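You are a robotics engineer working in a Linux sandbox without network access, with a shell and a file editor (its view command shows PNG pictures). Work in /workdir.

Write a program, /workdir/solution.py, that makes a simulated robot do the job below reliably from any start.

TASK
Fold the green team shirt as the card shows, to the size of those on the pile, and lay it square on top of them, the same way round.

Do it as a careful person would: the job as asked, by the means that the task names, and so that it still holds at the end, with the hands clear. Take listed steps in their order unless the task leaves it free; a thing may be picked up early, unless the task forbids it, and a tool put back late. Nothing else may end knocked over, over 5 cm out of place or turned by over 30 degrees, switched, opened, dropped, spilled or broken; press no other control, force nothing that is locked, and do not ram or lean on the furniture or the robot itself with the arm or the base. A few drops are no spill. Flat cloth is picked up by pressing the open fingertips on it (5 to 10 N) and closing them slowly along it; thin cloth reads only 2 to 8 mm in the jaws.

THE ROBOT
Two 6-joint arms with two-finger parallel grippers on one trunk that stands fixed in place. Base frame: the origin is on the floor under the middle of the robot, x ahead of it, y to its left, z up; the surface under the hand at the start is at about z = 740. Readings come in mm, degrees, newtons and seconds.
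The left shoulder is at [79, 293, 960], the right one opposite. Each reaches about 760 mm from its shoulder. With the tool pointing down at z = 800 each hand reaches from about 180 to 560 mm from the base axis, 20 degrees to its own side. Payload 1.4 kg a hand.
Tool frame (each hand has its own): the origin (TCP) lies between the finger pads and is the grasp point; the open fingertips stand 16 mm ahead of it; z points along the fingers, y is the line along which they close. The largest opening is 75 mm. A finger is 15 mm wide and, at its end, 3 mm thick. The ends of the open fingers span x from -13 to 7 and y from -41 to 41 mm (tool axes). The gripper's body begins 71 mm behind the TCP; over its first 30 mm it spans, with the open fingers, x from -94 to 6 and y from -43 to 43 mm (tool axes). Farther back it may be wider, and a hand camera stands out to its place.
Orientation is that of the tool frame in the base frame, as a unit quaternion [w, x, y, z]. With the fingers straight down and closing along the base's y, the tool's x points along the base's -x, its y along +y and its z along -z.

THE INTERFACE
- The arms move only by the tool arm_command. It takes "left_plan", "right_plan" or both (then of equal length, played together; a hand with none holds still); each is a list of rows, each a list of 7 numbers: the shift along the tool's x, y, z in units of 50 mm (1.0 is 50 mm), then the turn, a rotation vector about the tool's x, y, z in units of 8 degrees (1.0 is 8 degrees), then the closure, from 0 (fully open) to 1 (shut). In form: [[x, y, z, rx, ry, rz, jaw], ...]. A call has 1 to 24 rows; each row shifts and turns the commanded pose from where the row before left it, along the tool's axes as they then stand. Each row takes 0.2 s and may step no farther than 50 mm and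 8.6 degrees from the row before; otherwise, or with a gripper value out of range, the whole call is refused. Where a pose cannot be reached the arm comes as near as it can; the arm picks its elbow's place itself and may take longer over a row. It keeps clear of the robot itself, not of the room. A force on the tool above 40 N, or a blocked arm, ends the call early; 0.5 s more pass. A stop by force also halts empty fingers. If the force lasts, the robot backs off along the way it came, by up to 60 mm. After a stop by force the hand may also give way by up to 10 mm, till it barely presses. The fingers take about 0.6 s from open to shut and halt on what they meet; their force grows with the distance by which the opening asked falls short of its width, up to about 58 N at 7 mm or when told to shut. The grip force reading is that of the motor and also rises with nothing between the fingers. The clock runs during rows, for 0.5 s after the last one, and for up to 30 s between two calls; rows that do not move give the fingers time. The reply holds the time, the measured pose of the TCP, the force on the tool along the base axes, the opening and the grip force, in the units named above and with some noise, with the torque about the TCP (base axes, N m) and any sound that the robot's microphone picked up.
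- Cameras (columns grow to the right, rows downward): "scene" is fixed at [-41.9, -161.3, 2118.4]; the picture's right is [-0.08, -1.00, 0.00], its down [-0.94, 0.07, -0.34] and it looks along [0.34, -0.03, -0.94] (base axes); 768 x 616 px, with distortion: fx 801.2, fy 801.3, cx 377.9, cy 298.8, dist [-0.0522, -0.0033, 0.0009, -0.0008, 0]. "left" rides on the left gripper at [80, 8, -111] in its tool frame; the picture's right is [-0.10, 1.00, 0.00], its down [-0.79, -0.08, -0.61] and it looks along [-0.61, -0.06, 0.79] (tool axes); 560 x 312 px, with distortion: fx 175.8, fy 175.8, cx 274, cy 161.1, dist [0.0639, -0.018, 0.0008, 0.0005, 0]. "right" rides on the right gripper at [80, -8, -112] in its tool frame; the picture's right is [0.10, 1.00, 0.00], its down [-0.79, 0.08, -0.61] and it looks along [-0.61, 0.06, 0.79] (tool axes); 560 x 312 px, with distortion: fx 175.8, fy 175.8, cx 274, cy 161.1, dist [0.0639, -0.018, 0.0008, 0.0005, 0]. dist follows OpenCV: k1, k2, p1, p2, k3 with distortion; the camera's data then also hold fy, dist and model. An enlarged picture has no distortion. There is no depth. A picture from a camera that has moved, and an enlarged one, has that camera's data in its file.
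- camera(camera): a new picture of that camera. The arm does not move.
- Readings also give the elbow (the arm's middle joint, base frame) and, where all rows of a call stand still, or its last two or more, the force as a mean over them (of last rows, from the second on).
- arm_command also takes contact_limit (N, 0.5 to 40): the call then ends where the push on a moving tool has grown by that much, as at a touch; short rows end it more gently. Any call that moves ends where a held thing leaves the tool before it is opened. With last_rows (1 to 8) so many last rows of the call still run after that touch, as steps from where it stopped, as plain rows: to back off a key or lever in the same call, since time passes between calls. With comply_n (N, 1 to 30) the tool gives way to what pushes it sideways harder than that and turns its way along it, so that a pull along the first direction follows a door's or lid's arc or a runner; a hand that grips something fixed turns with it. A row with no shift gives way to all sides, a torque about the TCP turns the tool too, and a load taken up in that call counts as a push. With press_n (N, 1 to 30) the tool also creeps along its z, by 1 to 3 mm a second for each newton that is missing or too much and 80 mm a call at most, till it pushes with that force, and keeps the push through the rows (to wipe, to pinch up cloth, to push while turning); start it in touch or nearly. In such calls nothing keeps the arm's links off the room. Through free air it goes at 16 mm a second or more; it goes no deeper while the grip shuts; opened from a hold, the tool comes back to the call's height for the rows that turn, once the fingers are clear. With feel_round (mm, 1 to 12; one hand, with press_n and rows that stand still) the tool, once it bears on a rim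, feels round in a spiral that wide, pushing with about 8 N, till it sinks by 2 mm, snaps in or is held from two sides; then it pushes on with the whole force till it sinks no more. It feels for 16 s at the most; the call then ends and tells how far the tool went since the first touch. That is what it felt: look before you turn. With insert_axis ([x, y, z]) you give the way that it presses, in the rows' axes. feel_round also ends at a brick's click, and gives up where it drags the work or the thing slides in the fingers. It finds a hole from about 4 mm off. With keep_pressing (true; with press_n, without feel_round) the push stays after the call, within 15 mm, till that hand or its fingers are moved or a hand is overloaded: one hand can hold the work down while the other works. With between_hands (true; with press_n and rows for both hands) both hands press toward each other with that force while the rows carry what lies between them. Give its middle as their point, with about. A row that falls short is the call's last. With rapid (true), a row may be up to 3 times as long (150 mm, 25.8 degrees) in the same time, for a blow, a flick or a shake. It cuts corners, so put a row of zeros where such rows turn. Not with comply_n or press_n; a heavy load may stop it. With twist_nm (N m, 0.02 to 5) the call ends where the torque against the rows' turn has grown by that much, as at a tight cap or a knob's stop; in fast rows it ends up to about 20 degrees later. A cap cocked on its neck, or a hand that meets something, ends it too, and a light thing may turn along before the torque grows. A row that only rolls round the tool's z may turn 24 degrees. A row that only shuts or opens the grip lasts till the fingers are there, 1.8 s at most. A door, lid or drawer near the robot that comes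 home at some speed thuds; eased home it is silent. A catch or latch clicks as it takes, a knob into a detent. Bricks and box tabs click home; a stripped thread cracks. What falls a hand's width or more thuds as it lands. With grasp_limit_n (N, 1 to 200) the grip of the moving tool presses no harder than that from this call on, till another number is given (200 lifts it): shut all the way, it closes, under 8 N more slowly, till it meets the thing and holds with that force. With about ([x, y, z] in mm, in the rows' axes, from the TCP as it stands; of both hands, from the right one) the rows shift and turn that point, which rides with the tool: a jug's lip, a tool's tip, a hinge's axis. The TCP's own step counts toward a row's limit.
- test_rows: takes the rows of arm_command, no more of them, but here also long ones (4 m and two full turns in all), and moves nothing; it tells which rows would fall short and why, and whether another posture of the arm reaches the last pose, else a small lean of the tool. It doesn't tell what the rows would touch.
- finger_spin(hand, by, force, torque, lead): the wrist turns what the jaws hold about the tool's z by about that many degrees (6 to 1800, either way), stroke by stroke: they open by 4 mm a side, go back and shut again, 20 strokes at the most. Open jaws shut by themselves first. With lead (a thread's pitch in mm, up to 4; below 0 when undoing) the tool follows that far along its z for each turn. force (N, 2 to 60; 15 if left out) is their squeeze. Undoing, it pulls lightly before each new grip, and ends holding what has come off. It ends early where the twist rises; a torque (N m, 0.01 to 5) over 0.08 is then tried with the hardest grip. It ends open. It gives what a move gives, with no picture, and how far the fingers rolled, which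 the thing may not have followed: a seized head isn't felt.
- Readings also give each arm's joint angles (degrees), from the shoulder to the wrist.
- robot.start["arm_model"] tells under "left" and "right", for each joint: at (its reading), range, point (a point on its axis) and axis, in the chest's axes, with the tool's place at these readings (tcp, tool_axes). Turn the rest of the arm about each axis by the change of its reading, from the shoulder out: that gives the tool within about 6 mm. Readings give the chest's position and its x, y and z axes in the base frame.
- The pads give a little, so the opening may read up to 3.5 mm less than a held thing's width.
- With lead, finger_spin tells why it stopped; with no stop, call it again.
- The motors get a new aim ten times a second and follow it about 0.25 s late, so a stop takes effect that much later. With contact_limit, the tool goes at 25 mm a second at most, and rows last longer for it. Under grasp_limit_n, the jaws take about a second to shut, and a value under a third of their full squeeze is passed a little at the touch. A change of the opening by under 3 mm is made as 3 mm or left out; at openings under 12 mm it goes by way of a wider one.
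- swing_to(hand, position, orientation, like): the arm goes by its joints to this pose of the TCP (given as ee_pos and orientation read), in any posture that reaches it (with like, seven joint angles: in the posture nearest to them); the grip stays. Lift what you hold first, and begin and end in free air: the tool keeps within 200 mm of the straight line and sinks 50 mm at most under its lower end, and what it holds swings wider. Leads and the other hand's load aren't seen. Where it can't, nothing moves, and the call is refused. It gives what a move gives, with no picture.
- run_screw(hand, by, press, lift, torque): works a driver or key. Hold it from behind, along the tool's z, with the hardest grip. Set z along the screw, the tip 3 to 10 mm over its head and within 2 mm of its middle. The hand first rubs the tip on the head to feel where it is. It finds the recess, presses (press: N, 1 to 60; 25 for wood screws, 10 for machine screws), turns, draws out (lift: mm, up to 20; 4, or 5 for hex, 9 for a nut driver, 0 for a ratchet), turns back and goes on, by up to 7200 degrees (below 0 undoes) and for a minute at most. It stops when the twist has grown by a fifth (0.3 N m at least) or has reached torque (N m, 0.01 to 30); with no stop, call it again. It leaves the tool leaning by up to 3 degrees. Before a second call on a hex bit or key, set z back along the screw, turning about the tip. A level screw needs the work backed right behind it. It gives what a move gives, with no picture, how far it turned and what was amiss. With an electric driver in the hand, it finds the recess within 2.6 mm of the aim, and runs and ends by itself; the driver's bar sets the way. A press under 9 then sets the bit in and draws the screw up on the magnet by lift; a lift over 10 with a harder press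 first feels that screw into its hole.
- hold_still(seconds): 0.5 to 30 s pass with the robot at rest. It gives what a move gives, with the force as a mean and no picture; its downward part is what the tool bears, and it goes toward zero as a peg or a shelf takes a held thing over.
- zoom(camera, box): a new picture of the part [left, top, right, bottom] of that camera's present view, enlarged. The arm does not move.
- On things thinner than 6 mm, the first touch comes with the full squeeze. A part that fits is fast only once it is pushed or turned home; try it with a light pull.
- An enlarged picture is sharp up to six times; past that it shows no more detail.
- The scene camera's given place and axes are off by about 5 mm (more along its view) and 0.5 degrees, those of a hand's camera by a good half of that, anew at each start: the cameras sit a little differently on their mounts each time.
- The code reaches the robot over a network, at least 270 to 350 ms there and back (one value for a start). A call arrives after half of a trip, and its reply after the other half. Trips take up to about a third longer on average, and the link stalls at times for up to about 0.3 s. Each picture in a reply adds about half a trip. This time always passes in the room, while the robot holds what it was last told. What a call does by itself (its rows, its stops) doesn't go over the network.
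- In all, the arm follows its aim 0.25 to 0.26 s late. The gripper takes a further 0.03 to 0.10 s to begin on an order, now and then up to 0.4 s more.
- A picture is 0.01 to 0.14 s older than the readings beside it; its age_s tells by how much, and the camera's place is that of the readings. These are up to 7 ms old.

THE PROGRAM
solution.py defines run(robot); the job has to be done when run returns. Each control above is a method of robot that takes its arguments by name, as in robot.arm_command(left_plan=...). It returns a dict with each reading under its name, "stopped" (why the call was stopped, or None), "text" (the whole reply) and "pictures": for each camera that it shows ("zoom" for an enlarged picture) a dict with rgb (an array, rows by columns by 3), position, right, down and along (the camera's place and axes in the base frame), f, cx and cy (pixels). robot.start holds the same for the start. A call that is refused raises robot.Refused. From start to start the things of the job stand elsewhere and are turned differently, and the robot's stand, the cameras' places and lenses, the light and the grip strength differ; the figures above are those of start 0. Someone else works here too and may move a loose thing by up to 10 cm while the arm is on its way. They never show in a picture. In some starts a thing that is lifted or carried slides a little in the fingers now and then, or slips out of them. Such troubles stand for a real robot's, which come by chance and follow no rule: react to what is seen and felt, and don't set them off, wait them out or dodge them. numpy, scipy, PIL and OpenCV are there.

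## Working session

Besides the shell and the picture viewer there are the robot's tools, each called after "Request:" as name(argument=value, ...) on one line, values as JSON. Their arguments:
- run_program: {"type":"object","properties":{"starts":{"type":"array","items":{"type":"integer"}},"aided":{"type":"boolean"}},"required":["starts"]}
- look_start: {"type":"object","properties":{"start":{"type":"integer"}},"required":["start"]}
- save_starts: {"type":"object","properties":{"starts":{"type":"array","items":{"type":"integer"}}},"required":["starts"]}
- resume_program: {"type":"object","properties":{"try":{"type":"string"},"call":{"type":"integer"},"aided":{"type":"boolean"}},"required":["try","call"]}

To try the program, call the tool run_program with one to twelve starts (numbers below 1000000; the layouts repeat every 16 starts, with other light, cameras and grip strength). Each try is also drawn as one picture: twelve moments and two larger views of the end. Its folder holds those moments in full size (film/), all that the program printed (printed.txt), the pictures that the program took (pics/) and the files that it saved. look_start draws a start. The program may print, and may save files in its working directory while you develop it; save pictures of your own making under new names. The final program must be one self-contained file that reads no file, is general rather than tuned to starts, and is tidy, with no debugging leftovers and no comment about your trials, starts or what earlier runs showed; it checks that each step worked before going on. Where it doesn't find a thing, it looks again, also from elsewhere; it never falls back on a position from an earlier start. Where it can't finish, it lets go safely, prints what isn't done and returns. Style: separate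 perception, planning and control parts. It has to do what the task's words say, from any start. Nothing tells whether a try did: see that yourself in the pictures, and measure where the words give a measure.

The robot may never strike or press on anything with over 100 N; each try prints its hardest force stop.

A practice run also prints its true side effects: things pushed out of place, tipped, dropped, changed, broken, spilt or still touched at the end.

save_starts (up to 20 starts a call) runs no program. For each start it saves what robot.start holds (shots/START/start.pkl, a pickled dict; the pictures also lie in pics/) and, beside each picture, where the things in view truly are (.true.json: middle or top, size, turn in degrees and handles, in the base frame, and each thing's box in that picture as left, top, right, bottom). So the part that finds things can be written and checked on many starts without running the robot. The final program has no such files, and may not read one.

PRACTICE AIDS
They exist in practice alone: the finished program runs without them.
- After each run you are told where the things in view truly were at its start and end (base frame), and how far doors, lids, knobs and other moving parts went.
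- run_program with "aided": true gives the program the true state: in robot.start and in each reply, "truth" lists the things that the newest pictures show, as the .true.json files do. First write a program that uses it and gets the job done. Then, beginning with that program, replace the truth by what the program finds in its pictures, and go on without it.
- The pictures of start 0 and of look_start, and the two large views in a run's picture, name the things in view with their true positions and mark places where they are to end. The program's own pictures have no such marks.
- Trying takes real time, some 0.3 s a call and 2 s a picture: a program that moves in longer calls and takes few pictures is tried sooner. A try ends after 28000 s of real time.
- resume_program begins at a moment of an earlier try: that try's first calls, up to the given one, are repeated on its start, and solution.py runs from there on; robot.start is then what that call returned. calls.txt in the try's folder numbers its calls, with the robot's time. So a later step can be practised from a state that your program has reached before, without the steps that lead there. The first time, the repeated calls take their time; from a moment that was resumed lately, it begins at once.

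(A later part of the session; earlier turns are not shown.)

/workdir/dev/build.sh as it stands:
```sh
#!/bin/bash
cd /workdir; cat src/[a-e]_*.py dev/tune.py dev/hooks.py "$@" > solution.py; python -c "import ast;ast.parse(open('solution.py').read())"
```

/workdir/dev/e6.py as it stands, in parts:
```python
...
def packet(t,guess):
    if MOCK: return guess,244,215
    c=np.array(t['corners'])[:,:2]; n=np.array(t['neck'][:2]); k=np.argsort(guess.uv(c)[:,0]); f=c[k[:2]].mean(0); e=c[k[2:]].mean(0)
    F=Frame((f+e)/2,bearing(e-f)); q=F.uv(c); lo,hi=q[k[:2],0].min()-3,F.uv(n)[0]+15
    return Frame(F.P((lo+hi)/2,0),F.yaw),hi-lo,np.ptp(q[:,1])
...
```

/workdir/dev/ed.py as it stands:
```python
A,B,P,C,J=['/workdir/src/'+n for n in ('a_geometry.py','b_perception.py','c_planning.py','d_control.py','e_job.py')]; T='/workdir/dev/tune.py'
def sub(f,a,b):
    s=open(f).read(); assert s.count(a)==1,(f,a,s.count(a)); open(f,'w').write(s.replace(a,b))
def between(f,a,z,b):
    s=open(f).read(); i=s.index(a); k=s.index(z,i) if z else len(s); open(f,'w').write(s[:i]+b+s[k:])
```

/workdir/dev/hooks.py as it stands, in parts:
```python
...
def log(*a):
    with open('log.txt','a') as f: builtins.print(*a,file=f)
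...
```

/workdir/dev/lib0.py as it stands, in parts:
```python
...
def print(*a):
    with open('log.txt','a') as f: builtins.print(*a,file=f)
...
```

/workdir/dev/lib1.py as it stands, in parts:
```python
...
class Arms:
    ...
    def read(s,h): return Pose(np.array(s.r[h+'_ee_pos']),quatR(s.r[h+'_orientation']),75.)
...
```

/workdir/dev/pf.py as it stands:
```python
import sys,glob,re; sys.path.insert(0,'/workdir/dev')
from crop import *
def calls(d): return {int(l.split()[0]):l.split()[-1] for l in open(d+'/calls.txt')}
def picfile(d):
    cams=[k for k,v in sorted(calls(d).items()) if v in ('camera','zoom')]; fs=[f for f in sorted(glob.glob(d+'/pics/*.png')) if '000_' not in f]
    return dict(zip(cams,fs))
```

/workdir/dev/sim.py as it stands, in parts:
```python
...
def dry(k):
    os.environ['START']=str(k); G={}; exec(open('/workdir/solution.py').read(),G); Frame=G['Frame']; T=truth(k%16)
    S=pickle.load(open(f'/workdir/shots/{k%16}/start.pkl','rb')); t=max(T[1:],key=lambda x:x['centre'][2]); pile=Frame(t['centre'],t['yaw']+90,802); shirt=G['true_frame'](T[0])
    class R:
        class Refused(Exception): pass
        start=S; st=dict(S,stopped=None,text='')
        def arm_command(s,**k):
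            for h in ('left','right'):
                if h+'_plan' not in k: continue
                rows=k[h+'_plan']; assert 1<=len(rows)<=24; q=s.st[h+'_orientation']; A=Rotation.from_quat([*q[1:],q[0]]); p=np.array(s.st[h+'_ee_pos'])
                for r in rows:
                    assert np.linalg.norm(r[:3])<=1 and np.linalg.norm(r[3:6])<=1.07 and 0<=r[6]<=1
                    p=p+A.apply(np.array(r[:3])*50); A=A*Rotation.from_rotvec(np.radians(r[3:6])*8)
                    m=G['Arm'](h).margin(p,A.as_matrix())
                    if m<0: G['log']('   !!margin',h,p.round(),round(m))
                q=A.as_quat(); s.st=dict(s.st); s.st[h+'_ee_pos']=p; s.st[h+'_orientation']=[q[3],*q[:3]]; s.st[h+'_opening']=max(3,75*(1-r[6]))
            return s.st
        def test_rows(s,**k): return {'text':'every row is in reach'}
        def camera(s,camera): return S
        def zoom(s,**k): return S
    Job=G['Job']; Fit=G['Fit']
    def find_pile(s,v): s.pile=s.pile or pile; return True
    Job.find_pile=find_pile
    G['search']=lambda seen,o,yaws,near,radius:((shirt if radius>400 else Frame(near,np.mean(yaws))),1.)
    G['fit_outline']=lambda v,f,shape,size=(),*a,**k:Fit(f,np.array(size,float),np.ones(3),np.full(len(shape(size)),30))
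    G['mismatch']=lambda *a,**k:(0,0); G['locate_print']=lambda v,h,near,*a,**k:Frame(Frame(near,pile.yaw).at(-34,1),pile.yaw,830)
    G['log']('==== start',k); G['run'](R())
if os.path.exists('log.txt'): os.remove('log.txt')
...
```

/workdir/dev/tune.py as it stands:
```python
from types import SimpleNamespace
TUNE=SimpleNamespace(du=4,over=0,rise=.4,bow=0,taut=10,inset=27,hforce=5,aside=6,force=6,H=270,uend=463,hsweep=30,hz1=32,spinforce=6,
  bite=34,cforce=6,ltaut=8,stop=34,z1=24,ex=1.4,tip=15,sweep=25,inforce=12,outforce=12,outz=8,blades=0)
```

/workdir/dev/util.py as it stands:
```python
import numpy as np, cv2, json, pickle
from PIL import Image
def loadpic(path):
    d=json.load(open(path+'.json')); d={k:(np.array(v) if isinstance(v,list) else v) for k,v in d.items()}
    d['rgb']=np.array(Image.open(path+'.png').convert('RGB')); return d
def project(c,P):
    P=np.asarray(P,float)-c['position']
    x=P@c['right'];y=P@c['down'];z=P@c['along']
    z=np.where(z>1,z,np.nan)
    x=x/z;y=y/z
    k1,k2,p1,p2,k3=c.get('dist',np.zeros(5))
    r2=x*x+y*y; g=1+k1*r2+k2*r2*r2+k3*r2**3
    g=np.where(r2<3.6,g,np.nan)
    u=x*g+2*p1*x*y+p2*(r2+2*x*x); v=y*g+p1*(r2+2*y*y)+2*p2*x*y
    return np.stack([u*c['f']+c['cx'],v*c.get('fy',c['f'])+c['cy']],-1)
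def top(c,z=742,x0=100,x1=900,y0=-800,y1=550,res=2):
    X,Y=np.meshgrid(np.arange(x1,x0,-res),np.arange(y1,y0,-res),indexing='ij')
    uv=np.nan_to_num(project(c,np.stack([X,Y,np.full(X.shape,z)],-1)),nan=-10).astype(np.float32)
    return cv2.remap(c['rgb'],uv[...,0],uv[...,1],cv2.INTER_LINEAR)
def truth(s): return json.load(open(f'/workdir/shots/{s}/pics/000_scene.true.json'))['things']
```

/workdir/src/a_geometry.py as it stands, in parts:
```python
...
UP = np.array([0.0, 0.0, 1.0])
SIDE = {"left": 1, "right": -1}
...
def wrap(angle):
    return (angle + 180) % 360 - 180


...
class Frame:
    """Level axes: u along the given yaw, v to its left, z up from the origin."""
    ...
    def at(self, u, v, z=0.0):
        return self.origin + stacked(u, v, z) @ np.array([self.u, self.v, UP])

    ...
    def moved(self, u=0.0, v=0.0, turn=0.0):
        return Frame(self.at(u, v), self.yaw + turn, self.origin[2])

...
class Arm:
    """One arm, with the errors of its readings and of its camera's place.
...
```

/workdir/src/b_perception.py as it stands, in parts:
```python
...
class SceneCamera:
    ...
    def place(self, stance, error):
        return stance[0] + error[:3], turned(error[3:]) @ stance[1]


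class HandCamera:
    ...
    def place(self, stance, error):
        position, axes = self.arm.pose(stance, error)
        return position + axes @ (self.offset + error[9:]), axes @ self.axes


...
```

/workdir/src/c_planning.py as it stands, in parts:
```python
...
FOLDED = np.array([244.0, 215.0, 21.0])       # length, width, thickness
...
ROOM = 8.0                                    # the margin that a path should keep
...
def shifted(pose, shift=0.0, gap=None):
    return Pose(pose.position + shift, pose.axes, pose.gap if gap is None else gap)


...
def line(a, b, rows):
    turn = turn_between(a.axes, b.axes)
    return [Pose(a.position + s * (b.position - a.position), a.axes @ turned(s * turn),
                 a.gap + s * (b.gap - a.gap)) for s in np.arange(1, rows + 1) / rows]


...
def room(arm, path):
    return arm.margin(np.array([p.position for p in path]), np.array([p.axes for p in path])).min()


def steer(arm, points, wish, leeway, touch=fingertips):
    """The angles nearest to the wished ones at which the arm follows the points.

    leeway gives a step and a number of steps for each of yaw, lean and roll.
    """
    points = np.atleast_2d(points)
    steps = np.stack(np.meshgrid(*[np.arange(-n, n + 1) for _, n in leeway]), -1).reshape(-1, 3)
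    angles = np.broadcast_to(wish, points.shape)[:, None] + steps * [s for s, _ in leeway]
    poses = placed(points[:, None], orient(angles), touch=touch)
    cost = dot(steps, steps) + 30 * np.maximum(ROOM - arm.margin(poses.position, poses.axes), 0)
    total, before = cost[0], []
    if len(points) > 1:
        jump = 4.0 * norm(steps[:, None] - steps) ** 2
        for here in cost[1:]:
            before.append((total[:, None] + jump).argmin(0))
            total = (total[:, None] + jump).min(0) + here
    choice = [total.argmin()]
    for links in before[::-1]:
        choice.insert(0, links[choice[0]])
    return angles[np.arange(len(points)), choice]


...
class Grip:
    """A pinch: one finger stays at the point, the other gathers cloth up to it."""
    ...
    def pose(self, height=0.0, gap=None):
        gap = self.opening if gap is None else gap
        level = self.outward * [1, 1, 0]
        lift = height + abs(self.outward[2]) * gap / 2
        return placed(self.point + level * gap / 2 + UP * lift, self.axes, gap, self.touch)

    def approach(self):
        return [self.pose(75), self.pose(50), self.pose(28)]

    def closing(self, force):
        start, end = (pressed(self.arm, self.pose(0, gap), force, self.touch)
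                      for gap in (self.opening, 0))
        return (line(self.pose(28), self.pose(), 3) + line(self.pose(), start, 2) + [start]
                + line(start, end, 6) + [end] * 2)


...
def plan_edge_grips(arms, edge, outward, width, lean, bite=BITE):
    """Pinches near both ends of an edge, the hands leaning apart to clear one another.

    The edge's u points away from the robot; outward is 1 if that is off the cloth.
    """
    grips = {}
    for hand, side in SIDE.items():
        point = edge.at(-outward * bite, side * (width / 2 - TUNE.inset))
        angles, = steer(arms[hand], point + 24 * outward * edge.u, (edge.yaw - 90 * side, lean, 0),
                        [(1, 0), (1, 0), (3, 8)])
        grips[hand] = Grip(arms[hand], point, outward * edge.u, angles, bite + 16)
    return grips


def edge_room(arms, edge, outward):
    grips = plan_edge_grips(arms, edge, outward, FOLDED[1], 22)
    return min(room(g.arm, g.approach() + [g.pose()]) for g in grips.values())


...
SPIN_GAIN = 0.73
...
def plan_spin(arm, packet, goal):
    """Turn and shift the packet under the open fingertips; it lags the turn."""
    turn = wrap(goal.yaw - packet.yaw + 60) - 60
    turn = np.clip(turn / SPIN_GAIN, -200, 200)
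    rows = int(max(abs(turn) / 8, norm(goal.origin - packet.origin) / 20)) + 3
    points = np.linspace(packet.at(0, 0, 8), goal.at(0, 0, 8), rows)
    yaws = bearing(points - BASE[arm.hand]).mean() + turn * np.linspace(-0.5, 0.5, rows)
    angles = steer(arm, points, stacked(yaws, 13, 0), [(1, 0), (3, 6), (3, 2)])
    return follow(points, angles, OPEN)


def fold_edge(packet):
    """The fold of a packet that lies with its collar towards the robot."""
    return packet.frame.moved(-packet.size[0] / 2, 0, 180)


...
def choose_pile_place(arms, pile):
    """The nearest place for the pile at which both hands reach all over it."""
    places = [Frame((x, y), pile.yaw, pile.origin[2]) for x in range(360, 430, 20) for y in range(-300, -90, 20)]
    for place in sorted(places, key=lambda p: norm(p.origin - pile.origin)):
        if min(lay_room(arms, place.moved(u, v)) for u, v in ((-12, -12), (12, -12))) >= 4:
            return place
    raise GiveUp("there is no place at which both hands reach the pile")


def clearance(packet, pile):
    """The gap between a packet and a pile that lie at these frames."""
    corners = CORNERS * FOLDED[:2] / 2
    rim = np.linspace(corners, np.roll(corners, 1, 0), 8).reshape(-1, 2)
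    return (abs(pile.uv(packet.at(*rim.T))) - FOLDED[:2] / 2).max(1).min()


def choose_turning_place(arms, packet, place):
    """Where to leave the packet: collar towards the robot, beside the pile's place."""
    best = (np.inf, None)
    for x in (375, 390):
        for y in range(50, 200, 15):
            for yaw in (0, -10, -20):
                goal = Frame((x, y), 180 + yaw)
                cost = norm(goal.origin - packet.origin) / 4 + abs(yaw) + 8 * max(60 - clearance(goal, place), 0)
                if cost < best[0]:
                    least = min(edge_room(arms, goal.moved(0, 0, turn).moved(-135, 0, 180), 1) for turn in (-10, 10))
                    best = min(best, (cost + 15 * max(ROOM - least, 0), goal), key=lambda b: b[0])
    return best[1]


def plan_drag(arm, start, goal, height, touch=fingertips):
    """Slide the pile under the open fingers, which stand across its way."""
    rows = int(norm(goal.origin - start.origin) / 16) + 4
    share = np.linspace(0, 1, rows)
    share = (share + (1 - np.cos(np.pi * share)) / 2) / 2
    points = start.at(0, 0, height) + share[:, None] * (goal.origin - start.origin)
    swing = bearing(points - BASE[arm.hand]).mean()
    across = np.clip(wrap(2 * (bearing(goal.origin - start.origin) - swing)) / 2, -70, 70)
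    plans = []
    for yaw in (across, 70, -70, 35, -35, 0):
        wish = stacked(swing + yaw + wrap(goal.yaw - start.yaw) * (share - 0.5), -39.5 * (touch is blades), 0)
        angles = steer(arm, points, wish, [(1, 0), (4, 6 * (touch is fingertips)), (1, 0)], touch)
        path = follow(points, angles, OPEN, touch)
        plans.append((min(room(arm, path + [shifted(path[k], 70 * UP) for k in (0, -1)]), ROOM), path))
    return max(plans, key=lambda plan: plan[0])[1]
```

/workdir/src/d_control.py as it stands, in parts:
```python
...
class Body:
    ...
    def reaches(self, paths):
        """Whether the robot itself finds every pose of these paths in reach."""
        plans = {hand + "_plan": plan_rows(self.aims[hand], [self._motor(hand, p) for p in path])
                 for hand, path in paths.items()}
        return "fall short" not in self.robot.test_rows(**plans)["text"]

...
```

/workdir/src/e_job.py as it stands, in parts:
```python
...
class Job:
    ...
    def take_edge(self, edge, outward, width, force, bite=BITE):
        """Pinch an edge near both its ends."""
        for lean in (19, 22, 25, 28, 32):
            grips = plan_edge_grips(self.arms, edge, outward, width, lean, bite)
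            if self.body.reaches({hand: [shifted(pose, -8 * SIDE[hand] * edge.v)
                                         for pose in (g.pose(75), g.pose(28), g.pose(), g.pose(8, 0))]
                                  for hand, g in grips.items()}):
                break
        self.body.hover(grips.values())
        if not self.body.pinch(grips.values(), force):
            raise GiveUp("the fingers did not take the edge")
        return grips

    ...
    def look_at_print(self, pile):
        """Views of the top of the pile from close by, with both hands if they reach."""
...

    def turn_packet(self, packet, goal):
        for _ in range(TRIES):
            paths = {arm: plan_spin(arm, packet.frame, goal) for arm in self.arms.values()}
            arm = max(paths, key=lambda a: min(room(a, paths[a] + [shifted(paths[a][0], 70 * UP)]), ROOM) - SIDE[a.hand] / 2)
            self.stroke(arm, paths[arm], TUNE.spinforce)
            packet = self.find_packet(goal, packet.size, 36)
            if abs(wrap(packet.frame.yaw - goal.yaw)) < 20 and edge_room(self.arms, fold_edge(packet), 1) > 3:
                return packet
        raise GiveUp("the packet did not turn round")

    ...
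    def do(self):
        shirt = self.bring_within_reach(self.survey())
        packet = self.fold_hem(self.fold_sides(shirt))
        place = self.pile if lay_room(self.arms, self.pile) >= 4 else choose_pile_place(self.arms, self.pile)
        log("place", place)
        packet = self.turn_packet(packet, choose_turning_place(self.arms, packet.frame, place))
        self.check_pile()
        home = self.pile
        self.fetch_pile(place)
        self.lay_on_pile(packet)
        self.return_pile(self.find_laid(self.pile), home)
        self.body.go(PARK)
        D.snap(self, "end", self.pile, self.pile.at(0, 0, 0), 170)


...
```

```bash
cd /workdir; cat > /tmp/f2.py <<'E'
exec(open('/workdir/dev/replay.py').read())
arms={h:Arm(h) for h in SIDE}
for lean in (20,28,35):
 print('lean',lean)
 for yaw in (10,0,-10,-20,-30):
  s=''
  for x,y in ((365,100),(365,140),(365,180),(385,100),(385,140),(385,180)):
    e=Frame((x,y),yaw).moved(117); r=[]
    for hand,side in SIDE.items():
        g=Grip(arms[hand],e.at(-34,side*80),e.u,np.array([yaw-90*side,lean,0.]),50)
        r.append(room(arms[hand],g.approach()[1:]+[g.pose()]))
    s+=' %3.0f/%-3.0f'%tuple(r)
  print('  ',yaw,s)
E
python /tmp/f2.py
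```

```text
lean 20
   10   42/2    42/-14  40/-31  38/-9   39/-24  39/-41
   0   37/19   38/4    32/-12  34/9    35/-6   32/-22
   -10   33/27   29/21   24/6    29/23   29/12   24/-4 
   -20   27/33   21/28   16/21   24/30   21/24   16/14 
   -30   19/38   14/34    9/28   16/35   13/30    8/24 
lean 28
   10   44/12   43/-2   36/-18  40/1    40/-13  37/-28
   0   39/25   34/19   28/4    35/21   34/9    28/-6 
   -10   31/33   26/28   20/22   29/29   25/24   20/15 
   -20   23/39   17/35   12/30   22/36   17/31   11/26 
   -30   15/44    9/40    4/35   10/41    9/37    4/32 
lean 35
   10   45/20   40/8    33/-7   42/9    40/-3   33/-18
   0   38/30   31/25   24/18   36/26   31/20   24/7  
   -10   28/37   22/33   16/28   28/34   22/30   16/24 
   -20   19/43   13/40    7/35   18/40   13/37    7/32 
   -30   10/48    5/45   -0/41    3/46    3/42   -1/38 
```

```bash
cd /workdir; cat > /tmp/e.py <<'E'
exec(open('/workdir/dev/ed.py').read())
between(P,'def choose_turning_place','def plan_drag','''def choose_turning_place(place):
    """Where to leave the packet: collar towards the robot, beside the pile's place."""
    goals = [Frame((378, y), 165) for y in range(60, 200, 10)]
    return next((goal for goal in goals if clearance(goal, place) > 60), goals[-1])


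''')
sub(J,'choose_turning_place(self.arms, packet.frame, place))','place)')
sub(J,'def turn_packet(self, packet, goal):\n','def turn_packet(self, packet, place):\n        """Turn the packet round on the table, out of the way of the pile\'s place."""\n        goal = choose_turning_place(place)\n')
sub(J,"if abs(wrap(packet.frame.yaw - goal.yaw)) < 20 and edge_room(self.arms, fold_edge(packet), 1) > 3:","if (abs(wrap(packet.frame.yaw - goal.yaw)) < 25 and clearance(packet.frame, place) > 30\n                    and edge_room(self.arms, fold_edge(packet), 1) > 3):")
sub(P,'''    turn = wrap(goal.yaw - packet.yaw + 60) - 60
    turn = np.clip(turn / SPIN_GAIN, -200, 200)''','''    turn = np.clip(wrap(goal.yaw - packet.yaw) / SPIN_GAIN, -200, 200)''')
sub(P,'steer(arms[hand], point + 24 * outward * edge.u,','steer(arms[hand], point + 24 * outward * edge.u + 25 * outward * UP,')
sub(P,'''    grips = plan_edge_grips(arms, edge, outward, FOLDED[1], 22)
    return min(room(g.arm, g.approach() + [g.pose()]) for g in grips.values())''','''    grips = plan_edge_grips(arms, edge, outward, FOLDED[1], 25)
    return min(room(g.arm, g.approach()[1:] + [g.pose()]) for g in grips.values())''')
sub(J,'''            if self.body.reaches({hand: [shifted(pose, -8 * SIDE[hand] * edge.v)''','''            if outward > 0 and any(grip.angles[2] for grip in grips.values()):
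                continue
            if self.body.reaches({hand: [shifted(pose, -8 * SIDE[hand] * edge.v)''')
sub(P,'point + 24 * outward * edge.u + 25 * outward * UP,','point + 24 * outward * edge.u + 50 * (outward > 0) * UP,')
sub(P,'return [self.pose(75), self.pose(50), self.pose(28)]','return [self.pose(70), self.pose(50), self.pose(30)]')
sub(P,'line(self.pose(28), self.pose(), 3)','line(self.pose(30), self.pose(), 3)')
sub(J,'(g.pose(75), g.pose(28), g.pose(), g.pose(8, 0))','(g.pose(70), g.pose(30), g.pose(), g.pose(8, 0))')
E
python /tmp/e.py; dev/build.sh; python dev/sim.py 0 1 2 3 4 5 6 7 8 9 10 11 12 14 15 2>&1 | tail -5; grep -E '====|!!|Trace|Error|room=-|room=[0-3] |place' /tmp/dry/log.txt | cut -c1-90 | head -90;  awk '/==== start 11/,/==== start 12/' /tmp/dry/log.txt | tail -48 | cut -c1-85
```

```text
Not done: the packet did not turn round
==== start 0
place x 380, y -160, turned -13.0
==== start 1
place x 400, y -180, turned 3.0
==== start 2
place x 400, y -160, turned 21.0
==== start 3
  c1 t=0.0 rt=0 left n=5 room=2 at=[310. 240. 990.] [-15.   0.   0.] err=[ 0.  0. -0.] F=[
place x 380, y -160, turned -12.0
==== start 4
place x 380, y -120, turned -29.0
==== start 5
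place x 380, y -160, turned -10.0
==== start 6
place x 360, y -200, turned -1.0
  c63 t=0.0 rt=1 right n=7 room=1 at=[375. 112. 839.] [147.  13.   0.] err=[0. 0. 0.] F=[-
  c64 t=0.0 rt=1 right n=13 room=2 at=[336. -24. 946.] [55.  0. -8.] err=[0. 0. 0.] F=[-0.
==== start 7
place x 380, y -160, turned -11.0
==== start 8
place x 380, y -140, turned -22.0
==== start 9
place x 360, y -200, turned 1.0
==== start 10
place x 360, y -200, turned 2.0
  c63 t=0.0 rt=1 right n=7 room=1 at=[375. 112. 839.] [147.  13.  -0.] err=[ 0. -0. -0.] F
  c64 t=0.0 rt=1 right n=13 room=2 at=[336. -24. 946.] [55.  0. -8.] err=[ 0.  0. -0.] F=[
==== start 11
place x 380, y -120, turned 28.0
==== start 12
place x 360, y -200, turned -2.0
==== start 14
place x 380, y -180, turned -6.0
==== start 15
place x 380, y -200, turned 11.0
  c70 t=0.0 rt=2 right n=7 room=-0 at=[374. 130. 839.] [147.  13.  -3.] err=[-0. -0.  0.] 
  c71 t=0.0 rt=2 right n=13 room=0 at=[340.  -3. 946.] [55.  6.  0.] err=[-0. -0.  0.] F=[
  c46 t=0.0 rt=1 right n=10 room=12 at=[ 370. -200.  971.] [25.  1.  0.] err=[ 0.  0.
  c50 t=0.0 rt=1 left n=11 room=12 at=[311.  74. 897.] [-90.  22.   0.] err=[-0.  0. 
  c50 t=0.0 rt=1 right n=11 room=14 at=[ 309. -195.  897.] [90. 22. -0.] err=[-0.  0.
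find_strip c45-52 cpu 0.1 -> x 240, y -60, turned -0.3 size [215. 215.] doubt [1. 1. 
   test every row is in reach
  c54 t=0.0 rt=1 left n=6 room=30 at=[248.  19. 787.] [-90.  19.   0.] err=[-0.  0.  
  c54 t=0.0 rt=1 right n=6 room=28 at=[ 248. -139.  787.] [90. 19. -0.] err=[ 0.  0. 
  c55 t=0.0 rt=1 left n=14 room=24 at=[265.  29. 748.] [-90.  17.  -2.] err=[-0.  0. 
  c55 t=0.0 rt=1 right n=14 room=23 at=[ 264. -146.  752.] [90. 18.  2.] err=[ 0.  0.
take_edge c52-55 cpu 0.0 -> {'left': <Grip object at 0x7f4717feead0>, 'right': <Grip 
  c56 t=0.0 rt=1 left n=12 room=15 at=[ 265.   29. 1027.] [-90.  19.   0.] err=[-0.  
  c56 t=0.0 rt=1 right n=12 room=11 at=[ 265. -149. 1027.] [90. 19. -0.] err=[ 0.  0.
  c60 t=0.0 rt=1 left n=15 room=15 at=[497.  33. 789.] [-90.  19.   0.] err=[-0. -0. 
  c60 t=0.0 rt=1 right n=15 room=11 at=[ 497. -145.  789.] [90. 19. -0.] err=[0. 0. 0
  c61 t=0.0 rt=1 left n=8 room=9 at=[511.  34. 839.] [-90.  19.   4.] err=[-0. -0.  0
  c61 t=0.0 rt=1 right n=8 room=21 at=[ 512. -144.  839.] [90. 19. -0.] err=[0. 0. 0.
  snap hem free c62
  c63 t=0.0 rt=1 left n=6 room=9 at=[400.  73. 946.] [-55.  -0.   8.] err=[-0.  0.  0
  c63 t=0.0 rt=1 right n=6 room=14 at=[ 402. -196.  946.] [55.  0.  0.] err=[0. 0. 0.
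find_packet c62-66 cpu 0.1 -> x 442, y -61, turned -0.3 size [244. 215.] doubt [1. 1.
place x 380, y -120, turned 28.0
  c67 t=0.0 rt=2 left n=11 room=7 at=[439. -63. 835.] [-133.   13.    3.] err=[-0.  0
  c67 t=0.0 rt=2 right n=11 room=14 at=[ 300. -480.  980.] [-20.  10.   0.] err=[-0. 
  c69 t=0.0 rt=2 left n=35 room=9 at=[369. 197. 755.] [67. 13.  2.] err=[-0.  0.  0.]
  c70 t=0.0 rt=2 left n=7 room=33 at=[379. 193. 839.] [67. 13. -0.] err=[-0.  0.  0.]
stroke c66-70 cpu 0.1 -> None
  c71 t=0.0 rt=2 left n=17 room=20 at=[338. 325. 946.] [-55.   0.   0.] err=[-0.  0. 
  c71 t=0.0 rt=2 right n=17 room=15 at=[340.  58. 947.] [55. 12.  0.] err=[ 0.  0. -0
find_packet c70-74 cpu 0.1 -> x 378, y 190, turned 165.0 size [244. 215.] doubt [1. 1
  c75 t=0.0 rt=2 left n=13 room=23 at=[381. 189. 835.] [-19.  13.   0.] err=[-0.  0. 
  c75 t=0.0 rt=2 right n=13 room=16 at=[ 300. -480.  980.] [-20.  10.   0.] err=[-0. 
  c76 t=0.0 rt=2 left n=10 room=51 at=[370. 193. 755.] [-19.  11.  -0.] err=[-0.  0. 
  c77 t=0.0 rt=2 left n=7 room=50 at=[381. 189. 839.] [-19.  13.   0.] err=[-0.  0.  
stroke c74-77 cpu 0.0 -> None
  c78 t=0.0 rt=2 left n=13 room=20 at=[338. 325. 946.] [-55.   0.   0.] err=[-0.  0. 
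  c78 t=0.0 rt=2 right n=13 room=15 at=[340.  58. 947.] [55. 12.  0.] err=[ 0. -0.  0
find_packet c77-81 cpu 0.1 -> x 378, y 190, turned 165.0 size [244. 215.] doubt [1. 1
  c82 t=0.0 rt=2 left n=13 room=23 at=[381. 189. 835.] [-19.  13.   0.] err=[-0.  0. 
  c82 t=0.0 rt=2 right n=13 room=16 at=[ 300. -480.  980.] [-20.  10.   0.] err=[0. 0
  c83 t=0.0 rt=2 left n=10 room=51 at=[370. 193. 755.] [-19.  11.  -0.] err=[-0.  0. 
  c84 t=0.0 rt=2 left n=7 room=50 at=[381. 189. 839.] [-19.  13.   0.] err=[-0.  0.  
stroke c81-84 cpu 0.0 -> None
  c85 t=0.0 rt=2 left n=13 room=20 at=[338. 325. 946.] [-55.   0.   0.] err=[-0.  0. 
  c85 t=0.0 rt=2 right n=13 room=15 at=[340.  58. 947.] [55. 12.  0.] err=[ 0. -0.  0
find_packet c84-88 cpu 0.1 -> x 378, y 190, turned 165.0 size [244. 215.] doubt [1. 1
  c89 t=0.0 rt=2 left n=10 room=19 at=[338. 325. 949.] [-55.   0.   0.] err=[-0.  0. 
  c89 t=0.0 rt=2 right n=10 room=15 at=[340.  58. 950.] [55. 12.  0.] err=[ 0. -0.  0
==== start 12
```

```bash
cd /workdir; cat > /tmp/e.py <<'E'
exec(open('/workdir/dev/ed.py').read())
sub(P,'''    places = [Frame((x, y), pile.yaw, pile.origin[2]) for x in range(360, 430, 20) for y in range(-300, -90, 20)]''','''    places = [Frame((x, y), np.clip(pile.yaw, -13, 8), pile.origin[2])
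              for x in range(360, 430, 20) for y in range(-300, -90, 20)]''')
sub(J,'min(room(a, paths[a] + [shifted(paths[a][0], 70 * UP)]), ROOM) - SIDE[a.hand] / 2)','min(stroke_room(a, paths[a]), ROOM - 3) + SIDE[a.hand] / 2)')
sub(P,'def steer(arm','''def stroke_room(arm, path):
    """The room along a path on the table, and above both its ends."""
    return room(arm, path + [shifted(path[k], 70 * UP) for k in (0, -1)])


def steer(arm''')
sub(P,'min(room(arm, path + [shifted(path[k], 70 * UP) for k in (0, -1)]), ROOM), path','min(stroke_room(arm, path), ROOM), path')
S='/workdir/dev/sim.py'
sub(S,"Frame(Frame(near,pile.yaw).at(-34,1),pile.yaw,830)","Frame(Frame(near,pile.yaw).at(-34,1),G['D'].yaw,830)")
sub(S,"    G['log']('==== start',k)","    lp=Job.look_at_print\n    def look_at_print(s,p): G['D'].yaw=p.yaw; return lp(s,p)\n    Job.look_at_print=look_at_print\n    G['log']('==== start',k)")
E
python /tmp/e.py; dev/build.sh; python dev/sim.py 0 1 2 3 4 5 6 7 8 9 10 11 12 14 15 2>&1 | tail -5; grep -E '====|!!|Trace|Error|room=-|room=[0-3] |place' /tmp/dry/log.txt | cut -c1-90 | head -90;  awk '/==== start 11/,/==== start 12/' /tmp/dry/log.txt | tail -52 | cut -c1-85
```

```text
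==== start 0
place x 380, y -160, turned -13.0
==== start 1
place x 400, y -180, turned 3.0
==== start 2
place x 380, y -200, turned 8.0
==== start 3
  c1 t=0.0 rt=0 left n=5 room=2 at=[310. 240. 990.] [-15.   0.   0.] err=[ 0.  0. -0.] F=[
place x 380, y -160, turned -12.0
==== start 4
place x 380, y -160, turned -13.0
==== start 5
place x 380, y -160, turned -10.0
==== start 6
place x 360, y -200, turned -1.0
==== start 7
place x 380, y -160, turned -11.0
==== start 8
place x 380, y -160, turned -13.0
==== start 9
place x 360, y -200, turned 1.0
==== start 10
place x 360, y -200, turned 2.0
==== start 11
place x 380, y -200, turned 8.0
==== start 12
place x 360, y -200, turned -2.0
==== start 14
place x 380, y -180, turned -6.0
==== start 15
place x 380, y -200, turned 8.0
  c76 t=0.0 rt=2 right n=20 room=11 at=[ 320. -513.  989.] [-94. -14.  16.] err=[-0. 
  c79 t=0.0 rt=2 right n=14 room=11 at=[ 386. -588.  967.] [  3.  -8. -24.] err=[-0. 
check_pile c74-80 cpu 0.1 -> None
    pile x 393, y -559, turned 28.0 z 802 | true None {}
  c81 t=0.0 rt=2 right n=11 room=13 at=[ 393. -559.  888.] [-72.  -0.   0.] err=[-0. 
  c81 t=0.0 rt=2 left n=11 room=21 at=[300. 480. 980.] [20. 10. -0.] err=[-0.  0. -0.
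  c83 t=0.0 rt=2 right n=33 room=16 at=[ 359. -212.  796.] [-92.   4.  -4.] err=[0. 0
  c84 t=0.0 rt=2 right n=3 room=15 at=[ 381. -202.  796.] [-92.   4.  -4.] err=[0. 0.
  c85 t=0.0 rt=2 right n=7 room=15 at=[ 380. -200.  892.] [-92.  -0.  -0.] err=[0. 0.
stroke c80-85 cpu 0.1 -> None
  c86 t=0.0 rt=2 left n=23 room=16 at=[ 338. -102.  969.] [-82.  18.   8.] err=[-0. -
  c86 t=0.0 rt=2 right n=23 room=9 at=[ 370. -306.  969.] [98. 18. -0.] err=[0. 0. 0.
check_pile c85-89 cpu 0.1 -> None
    pile x 380, y -200, turned 8.0 z 802 | true None {}
  snap fetched c90
   test every row is in reach
  c92 t=0.0 rt=2 left n=12 room=18 at=[508. 167. 787.] [-105.   19.    0.] err=[-0.  
  c92 t=0.0 rt=2 right n=12 room=12 at=[467.  14. 787.] [75. 19. -0.] err=[0. 0. 0.] 
  c93 t=0.0 rt=2 left n=14 room=28 at=[471. 178. 741.] [-105.   19.   -3.] err=[-0.  
  c93 t=0.0 rt=2 right n=14 room=25 at=[428.   8. 735.] [75. 16.  2.] err=[0. 0. 0.] 
take_edge c90-93 cpu 0.1 -> {'left': <Grip object at 0x7f2b67f4eed0>, 'right': <Grip 
  snap pinched c94
  c95 t=0.0 rt=2 left n=13 room=9 at=[ 407.  202. 1059.] [-105.   19.   16.] err=[-0.
  c95 t=0.0 rt=2 right n=13 room=10 at=[ 362.   34. 1059.] [ 75.  19. -16.] err=[ 0. 
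  snap hanging c97
  c98 t=0.0 rt=2 left n=15 room=7 at=[ 506.  -94. 1024.] [-82.  19.  48.] err=[-0.  0
  c98 t=0.0 rt=2 right n=15 room=8 at=[ 537. -266. 1028.] [ 98.  19. -20.] err=[ 0.  
  snap carried c99
  c100 t=0.0 rt=2 left n=15 room=8 at=[ 276. -127.  843.] [-82.  19.  15.] err=[-0. -
  c100 t=0.0 rt=2 right n=15 room=9 at=[ 301. -299.  843.] [ 98.  19. -15.] err=[ 0. 
  snap laid c101
  c102 t=0.0 rt=2 left n=8 room=33 at=[ 252. -130.  892.] [-82.  19.  15.] err=[-0.  
  c102 t=0.0 rt=2 right n=8 room=11 at=[ 276. -303.  892.] [ 98.  19. -15.] err=[ 0. 
  c103 t=0.0 rt=2 left n=3 room=16 at=[ 338. -102.  969.] [-82.  18.   8.] err=[-0. -
  c103 t=0.0 rt=2 right n=3 room=9 at=[ 370. -306.  969.] [98. 18. -0.] err=[ 0.  0. 
  snap seen c107
find_laid c102-107 cpu 0.0 -> x 383, y -211, turned 8.0 z 830
  c108 t=0.0 rt=2 right n=23 room=10 at=[ 380. -200.  896.] [-92.  -0.  -0.] err=[ 0.
  c108 t=0.0 rt=2 left n=23 room=18 at=[300. 480. 980.] [20. 10. -0.] err=[-0.  0. -0
  c110 t=0.0 rt=2 right n=33 room=16 at=[ 384. -557.  794.] [-72.  -1.  -3.] err=[-0.
  c111 t=0.0 rt=2 right n=3 room=28 at=[ 394. -558.  794.] [-72.  -1.  -3.] err=[ 0. 
  c112 t=0.0 rt=2 right n=7 room=13 at=[ 393. -559.  900.] [-72.  -0.   0.] err=[-0. 
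stroke c107-112 cpu 0.1 -> None
  c113 t=0.0 rt=2 left n=1 room=21 at=[300. 480. 980.] [20. 10. -0.] err=[0. 0. 0.] F
  c114 t=0.0 rt=2 right n=4 room=11 at=[ 320. -513.  989.] [-94. -14.  16.] err=[-0. 
  c117 t=0.0 rt=2 right n=14 room=11 at=[ 386. -588.  967.] [  3.  -8. -24.] err=[-0.
  snap seen c119
find_laid c112-119 cpu 0.1 -> x 393, y -559, turned 28.0 z 830
  c120 t=0.0 rt=2 left n=5 room=21 at=[300. 480. 980.] [20. 10. -0.] err=[0. 0. 0.] F
  c120 t=0.0 rt=2 right n=5 room=15 at=[ 300. -480.  980.] [-20.  10.   0.] err=[ 0. 
  snap end c121
==== start 12
```

```bash
cd /workdir; cat > dev/x2.py <<'E'
KEYS='inforce blades outforce ex tip sweep cforce bite stop ltaut'.split()
PLAN={0:(12,0,12,1.4,15,25,6,34,34,8),1:(8,1,12,1.4,0,25,6,34,34,3),2:(16,0,16,1.4,30,10,8,34,34,8),3:(12,1,18,2,15,25,6,42,42,8),
4:(12,0,8,1,15,25,8,34,34,3),5:(8,1,12,2,30,25,6,34,34,8),6:(16,0,12,1.4,15,10,6,26,26,8),7:(12,1,18,1,0,25,8,42,42,8),
8:(12,0,16,2,0,10,6,34,34,3),10:(8,0,8,1.4,30,25,5,42,42,3),11:(12,1,12,1.4,15,25,8,26,26,3),15:(16,0,12,1,30,10,6,34,34,8)}
_v=PLAN.get(START%16,PLAN[0]); TUNE.__dict__.update(zip(KEYS,_v)); log('VARIANT',_v)
E
dev/build.sh dev/x2.py; python dev/sim.py 1 3 5 7 11 2>&1 | tail -5; grep -E '====|!!|Trace|Error|room=-|room=[0-3] ' /tmp/dry/log.txt | cut -c1-90 | head -30
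```

```text
==== start 1
  c100 t=0.0 rt=2 right n=15 room=2 at=[ 390. -230.  898.] [ 79. -40.   0.] err=[-0. -0.  
==== start 3
  c1 t=0.0 rt=0 left n=5 room=2 at=[310. 240. 990.] [-15.   0.   0.] err=[ 0.  0. -0.] F=[
   !!margin right [ 363. -214.  902.] -1
   !!margin right [ 364. -209.  898.] -2
  c101 t=0.0 rt=2 right n=17 room=-2 at=[ 364. -209.  898.] [ 72. -40.  -0.] err=[ 0. -0. 
  c103 t=0.0 rt=2 right n=28 room=1 at=[ 426. -450.  767.] [ 71. -32.   6.] err=[ 0.  0. -
==== start 5
==== start 7
==== start 11
   !!margin right [ 353. -276.  926.] 0
   !!margin right [ 352. -271.  922.] -1
   !!margin right [ 350. -265.  917.] -3
   !!margin right [ 349. -259.  913.] -4
   !!margin right [ 348. -252.  908.] -5
   !!margin right [ 347. -245.  903.] -6
   !!margin right [ 346. -238.  898.] -7
  c108 t=0.0 rt=2 right n=14 room=-7 at=[ 346. -238.  898.] [ 48. -40.   0.] err=[ 0.  0. 
   !!margin right [ 346. -238.  880.] -4
   !!margin right [ 346. -238.  863.] -2
  c110 t=0.0 rt=2 right n=33 room=-4 at=[ 359. -587.  785.] [ 68. -33.   5.] err=[ 0.  0. 
```

```bash
cd /workdir; sed -i 's/3:(12,1,18,/3:(12,0,10,/; s/11:(12,1,12,/11:(12,0,12,/' dev/x2.py; dev/build.sh dev/x2.py
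```

```text
(no output)
```

Request:
run_program(starts=[208,209,210,211,212,213,214,215,216,218,219,223], aided=true)

```text
start 208: the program ran to its end; ended at 206 s after 112 calls; force stops 0; side effects: none; picture: runs/016_start208/film.png
truly, at the start (base frame, mm): green team shirt middle [499.0, 65.0, 742.0], its own corners (two of the hem, then the upper outer ends) [[241.0, -119.0, 742.0], [238.0, 246.0, 743.0], [624.0, 341.0, 743.0], [628.0, -208.0, 743.0]], the middle of its top edge [723.0, 67.0, 742.0], 100% lying open; folded team shirt middle [334.0, -324.0, 792.0], turned -103.0 degrees; folded team shirt middle [335.0, -340.0, 771.0], turned -101.0 degrees; folded team shirt middle [342.0, -333.0, 750.0], turned -104.0 degrees
truly, at the end (base frame, mm): green team shirt middle [340.0, -301.0, 813.0], its own corners (two of the hem, then the upper outer ends) [[457.0, -200.0, 752.0], [411.0, -415.0, 806.0], [374.0, -274.0, 815.0], [388.0, -329.0, 809.0]], the middle of its top edge [461.0, -343.0, 792.0], 31% lying open; folded team shirt middle [340.0, -300.0, 792.0], turned -101.0 degrees; folded team shirt middle [339.0, -321.0, 771.0], turned -101.0 degrees; folded team shirt middle [346.0, -316.0, 750.0], turned -103.0 degrees; folding card middle [688.0, -471.0, 873.0], turned -89.0 degrees

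start 209: the program ran to its end; ended at 208 s after 119 calls; force stops 0; side effects: none; picture: runs/016_start209/film.png
truly, at the start (base frame, mm): green team shirt middle [518.0, 131.0, 742.0], its own corners (two of the hem, then the upper outer ends) [[255.0, -47.0, 742.0], [261.0, 318.0, 743.0], [649.0, 403.0, 743.0], [640.0, -146.0, 743.0]], the middle of its top edge [742.0, 127.0, 742.0], 100% lying open; folded team shirt middle [454.0, -311.0, 792.0], turned -87.0 degrees; folded team shirt middle [461.0, -314.0, 771.0], turned -86.0 degrees; folded team shirt middle [465.0, -310.0, 750.0], turned -88.0 degrees
truly, at the end (base frame, mm): green team shirt middle [449.0, -300.0, 814.0], its own corners (two of the hem, then the upper outer ends) [[563.0, -185.0, 796.0], [558.0, -350.0, 814.0], [483.0, -270.0, 811.0], [508.0, -310.0, 811.0]], the middle of its top edge [570.0, -304.0, 809.0], 29% lying open; folded team shirt middle [446.0, -305.0, 792.0], turned -87.0 degrees; folded team shirt middle [454.0, -310.0, 771.0], turned -86.0 degrees; folded team shirt middle [459.0, -307.0, 750.0], turned -89.0 degrees

start 210: the program ran to its end; ended at 258 s after 146 calls; force stops 0; side effects: uniforme pile was pushed out of place; picture: runs/016_start210/film.png
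truly, at the start (base frame, mm): green team shirt middle [453.0, -38.0, 742.0], its own corners (two of the hem, then the upper outer ends) [[177.0, -195.0, 742.0], [212.0, 169.0, 743.0], [606.0, 223.0, 743.0], [553.0, -323.0, 743.0]], the middle of its top edge [676.0, -59.0, 742.0], 100% lying open; folded team shirt middle [411.0, -517.0, 792.0], turned -69.0 degrees; folded team shirt middle [417.0, -522.0, 771.0], turned -68.0 degrees; folded team shirt middle [420.0, -512.0, 750.0], turned -70.0 degrees
truly, at the end (base frame, mm): green team shirt middle [402.0, -485.0, 799.0], its own corners (two of the hem, then the upper outer ends) [[462.0, -305.0, 810.0], [500.0, -522.0, 762.0], [440.0, -448.0, 814.0], [446.0, -461.0, 807.0]], the middle of its top edge [536.0, -477.0, 790.0], 31% lying open; folded team shirt middle [389.0, -430.0, 792.0], turned -73.0 degrees; folded team shirt middle [395.0, -432.0, 771.0], turned -71.0 degrees; folded team shirt middle [399.0, -423.0, 750.0], turned -74.0 degrees; folding card middle [704.0, -594.0, 873.0], turned -88.0 degrees

start 211: the program ran to its end; ended at 241 s after 139 calls; force stops 0; side effects: uniforme pile was pushed out of place; picture: runs/016_start211/film.png
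truly, at the start (base frame, mm): green team shirt middle [498.0, 71.0, 742.0], its own corners (two of the hem, then the upper outer ends) [[249.0, -126.0, 742.0], [228.0, 238.0, 743.0], [609.0, 352.0, 743.0], [641.0, -196.0, 743.0]], the middle of its top edge [722.0, 84.0, 742.0], 100% lying open; folded team shirt middle [461.0, -420.0, 792.0], turned -102.0 degrees
truly, at the end (base frame, mm): green team shirt middle [447.0, -380.0, 812.0], its own corners (two of the hem, then the upper outer ends) [[578.0, -296.0, 815.0], [508.0, -462.0, 811.0], [496.0, -345.0, 816.0], [481.0, -403.0, 807.0]], the middle of its top edge [553.0, -425.0, 774.0], 29% lying open; folded team shirt middle [440.0, -349.0, 792.0], turned -103.0 degrees; folded team shirt middle [441.0, -365.0, 771.0], turned -102.0 degrees; folded team shirt middle [447.0, -358.0, 750.0], turned -105.0 degrees

start 212: the program ran to its end; ended at 289 s after 162 calls; force stops 0; side effects: uniforme pile was pushed out of place; picture: runs/016_start212/film.png
truly, at the start (base frame, mm): green team shirt middle [478.0, 63.0, 742.0], its own corners (two of the hem, then the upper outer ends) [[261.0, -169.0, 742.0], [186.0, 188.0, 743.0], [545.0, 358.0, 743.0], [659.0, -180.0, 743.0]], the middle of its top edge [697.0, 109.0, 742.0], 100% lying open; folded team shirt middle [355.0, -439.0, 792.0], turned -119.0 degrees; folded team shirt middle [354.0, -442.0, 771.0], turned -118.0 degrees; folded team shirt middle [362.0, -440.0, 750.0], turned -121.0 degrees
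truly, at the end (base frame, mm): green team shirt middle [360.0, -394.0, 796.0], its own corners (two of the hem, then the upper outer ends) [[512.0, -324.0, 809.0], [402.0, -497.0, 742.0], [410.0, -390.0, 813.0], [394.0, -418.0, 807.0]], the middle of its top edge [434.0, -448.0, 754.0], 27% lying open; folded team shirt middle [362.0, -321.0, 792.0], turned -118.0 degrees; folded team shirt middle [361.0, -325.0, 771.0], turned -117.0 degrees; folded team shirt middle [369.0, -319.0, 750.0], turned -120.0 degrees; folding card middle [707.0, -447.0, 873.0], turned -90.0 degrees

start 213: the program ran to its end; ended at 232 s after 122 calls; force stops 0; side effects: none; picture: runs/016_start213/film.png
truly, at the start (base frame, mm): green team shirt middle [455.0, 145.0, 742.0], its own corners (two of the hem, then the upper outer ends) [[210.0, -57.0, 742.0], [182.0, 307.0, 743.0], [560.0, 428.0, 743.0], [603.0, -119.0, 743.0]], the middle of its top edge [678.0, 162.0, 742.0], 100% lying open; folded team shirt middle [323.0, -308.0, 792.0], turned -100.0 degrees; folded team shirt middle [324.0, -322.0, 771.0], turned -99.0 degrees; folded team shirt middle [331.0, -318.0, 750.0], turned -102.0 degrees
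truly, at the end (base frame, mm): green team shirt middle [325.0, -300.0, 813.0], its own corners (two of the hem, then the upper outer ends) [[453.0, -246.0, 810.0], [416.0, -414.0, 808.0], [363.0, -296.0, 810.0], [370.0, -332.0, 807.0]], the middle of its top edge [446.0, -329.0, 801.0], 30% lying open; folded team shirt middle [328.0, -297.0, 792.0], turned -100.0 degrees; folded team shirt middle [327.0, -317.0, 771.0], turned -99.0 degrees; folded team shirt middle [333.0, -314.0, 750.0], turned -102.0 degrees; folding card middle [667.0, -409.0, 873.0], turned -81.0 degrees

start 214: the program ran to its end; ended at 260 s after 146 calls; force stops 0; side effects: none; picture: runs/016_start214/film.png
truly, at the start (base frame, mm): green team shirt middle [483.0, 32.0, 742.0], its own corners (two of the hem, then the upper outer ends) [[206.0, -124.0, 742.0], [243.0, 239.0, 743.0], [637.0, 293.0, 743.0], [582.0, -254.0, 742.0]], the middle of its top edge [706.0, 10.0, 742.0], 100% lying open; folded team shirt middle [406.0, -473.0, 792.0], turned -91.0 degrees; folded team shirt middle [409.0, -480.0, 771.0], turned -90.0 degrees; folded team shirt middle [414.0, -476.0, 750.0], turned -93.0 degrees
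truly, at the end (base frame, mm): green team shirt middle [402.0, -439.0, 809.0], its own corners (two of the hem, then the upper outer ends) [[513.0, -308.0, 782.0], [496.0, -561.0, 757.0], [445.0, -419.0, 812.0], [442.0, -451.0, 807.0]], the middle of its top edge [527.0, -463.0, 795.0], 32% lying open; folded team shirt middle [401.0, -427.0, 792.0], turned -93.0 degrees; folded team shirt middle [403.0, -435.0, 771.0], turned -92.0 degrees; folded team shirt middle [409.0, -432.0, 750.0], turned -94.0 degrees; folding card middle [716.0, -563.0, 873.0], turned -88.0 degrees

start 215: the program ran to its end; ended at 215 s after 115 calls; force stops 0; side effects: none; picture: runs/016_start215/film.png
truly, at the start (base frame, mm): green team shirt middle [459.0, 166.0, 742.0], its own corners (two of the hem, then the upper outer ends) [[170.0, 34.0, 742.0], [237.0, 392.0, 743.0], [634.0, 412.0, 743.0], [533.0, -128.0, 743.0]], the middle of its top edge [679.0, 124.0, 742.0], 100% lying open; folded team shirt middle [320.0, -271.0, 792.0], turned -101.0 degrees; folded team shirt middle [321.0, -286.0, 771.0], turned -100.0 degrees; folded team shirt middle [327.0, -280.0, 750.0], turned -103.0 degrees
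truly, at the end (base frame, mm): green team shirt middle [328.0, -269.0, 812.0], its own corners (two of the hem, then the upper outer ends) [[439.0, -168.0, 785.0], [419.0, -384.0, 801.0], [376.0, -266.0, 811.0], [377.0, -290.0, 807.0]], the middle of its top edge [453.0, -283.0, 793.0], 31% lying open; folded team shirt middle [326.0, -270.0, 792.0], turned -99.0 degrees; folded team shirt middle [328.0, -284.0, 771.0], turned -98.0 degrees; folded team shirt middle [334.0, -281.0, 750.0], turned -100.0 degrees; folding card middle [690.0, -386.0, 873.0], turned -94.0 degrees

start 216: the program ran to its end; ended at 246 s after 143 calls; force stops 0; side effects: none; picture: runs/016_start216/film.png
truly, at the start (base frame, mm): green team shirt middle [540.0, 71.0, 742.0], its own corners (two of the hem, then the upper outer ends) [[291.0, -126.0, 742.0], [270.0, 238.0, 743.0], [651.0, 352.0, 743.0], [682.0, -196.0, 743.0]], the middle of its top edge [764.0, 83.0, 742.0], 100% lying open; folded team shirt middle [434.0, -356.0, 792.0], turned -112.0 degrees; folded team shirt middle [433.0, -365.0, 771.0], turned -111.0 degrees; folded team shirt middle [441.0, -359.0, 750.0], turned -113.0 degrees
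truly, at the end (base frame, mm): green team shirt middle [428.0, -339.0, 812.0], its own corners (two of the hem, then the upper outer ends) [[581.0, -244.0, 793.0], [488.0, -469.0, 787.0], [462.0, -316.0, 811.0], [469.0, -371.0, 807.0]], the middle of its top edge [537.0, -397.0, 797.0], 32% lying open; folded team shirt middle [427.0, -332.0, 792.0], turned -110.0 degrees; folded team shirt middle [427.0, -342.0, 771.0], turned -109.0 degrees; folded team shirt middle [434.0, -336.0, 750.0], turned -111.0 degrees

start 218: the program ran to its end; ended at 220 s after 119 calls; force stops 0; side effects: none; picture: runs/016_start218/film.png
truly, at the start (base frame, mm): green team shirt middle [519.0, 63.0, 742.0], its own corners (two of the hem, then the upper outer ends) [[314.0, -179.0, 742.0], [221.0, 173.0, 743.0], [571.0, 361.0, 743.0], [712.0, -170.0, 743.0]], the middle of its top edge [735.0, 121.0, 742.0], 100% lying open; folded team shirt middle [361.0, -353.0, 792.0], turned -88.0 degrees; folded team shirt middle [368.0, -358.0, 771.0], turned -87.0 degrees; folded team shirt middle [370.0, -354.0, 750.0], turned -90.0 degrees
truly, at the end (base frame, mm): green team shirt middle [368.0, -321.0, 810.0], its own corners (two of the hem, then the upper outer ends) [[471.0, -179.0, 811.0], [480.0, -437.0, 788.0], [401.0, -290.0, 812.0], [413.0, -324.0, 807.0]], the middle of its top edge [493.0, -330.0, 804.0], 32% lying open; folded team shirt middle [377.0, -327.0, 771.0], turned -87.0 degrees; folded team shirt middle [374.0, -299.0, 792.0], turned -87.0 degrees; folded team shirt middle [380.0, -324.0, 750.0], turned -89.0 degrees; folding card middle [669.0, -513.0, 873.0], turned -91.0 degrees

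start 219: the program ran to its end; ended at 261 s after 143 calls; force stops 0; side effects: uniforme pile was pushed out of place; picture: runs/016_start219/film.png
truly, at the start (base frame, mm): green team shirt middle [460.0, -67.0, 742.0], its own corners (two of the hem, then the upper outer ends) [[199.0, -248.0, 742.0], [201.0, 117.0, 743.0], [588.0, 207.0, 743.0], [585.0, -342.0, 743.0]], the middle of its top edge [684.0, -68.0, 742.0], 100% lying open; folded team shirt middle [393.0, -559.0, 792.0], turned -62.0 degrees; folded team shirt middle [399.0, -564.0, 771.0], turned -61.0 degrees; folded team shirt middle [401.0, -556.0, 750.0], turned -64.0 degrees
truly, at the end (base frame, mm): green team shirt middle [396.0, -329.0, 789.0], its own corners (two of the hem, then the upper outer ends) [[436.0, -156.0, 807.0], [529.0, -362.0, 769.0], [413.0, -309.0, 811.0], [465.0, -255.0, 808.0]], the middle of its top edge [528.0, -348.0, 778.0], 28% lying open; folded team shirt middle [390.0, -240.0, 792.0], turned -75.0 degrees; folded team shirt middle [396.0, -242.0, 771.0], turned -74.0 degrees; folded team shirt middle [400.0, -235.0, 750.0], turned -76.0 degrees; folding card middle [705.0, -567.0, 873.0], turned -90.0 degrees

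start 223: the program ran to its end; ended at 259 s after 148 calls; force stops 0; side effects: none; picture: runs/016_start223/film.png
truly, at the start (base frame, mm): green team shirt middle [461.0, 25.0, 742.0], its own corners (two of the hem, then the upper outer ends) [[203.0, -160.0, 742.0], [199.0, 205.0, 743.0], [585.0, 301.0, 743.0], [591.0, -248.0, 743.0]], the middle of its top edge [685.0, 27.0, 742.0], 100% lying open; folded team shirt middle [361.0, -452.0, 792.0], turned -79.0 degrees; folded team shirt middle [367.0, -453.0, 771.0], turned -78.0 degrees; folded team shirt middle [372.0, -446.0, 750.0], turned -81.0 degrees
truly, at the end (base frame, mm): green team shirt middle [353.0, -418.0, 810.0], its own corners (two of the hem, then the upper outer ends) [[434.0, -273.0, 750.0], [484.0, -507.0, 799.0], [377.0, -371.0, 814.0], [381.0, -408.0, 807.0]], the middle of its top edge [478.0, -405.0, 801.0], 32% lying open; folded team shirt middle [355.0, -415.0, 792.0], turned -79.0 degrees; folded team shirt middle [361.0, -416.0, 771.0], turned -78.0 degrees; folded team shirt middle [366.0, -409.0, 750.0], turned -80.0 degrees
```

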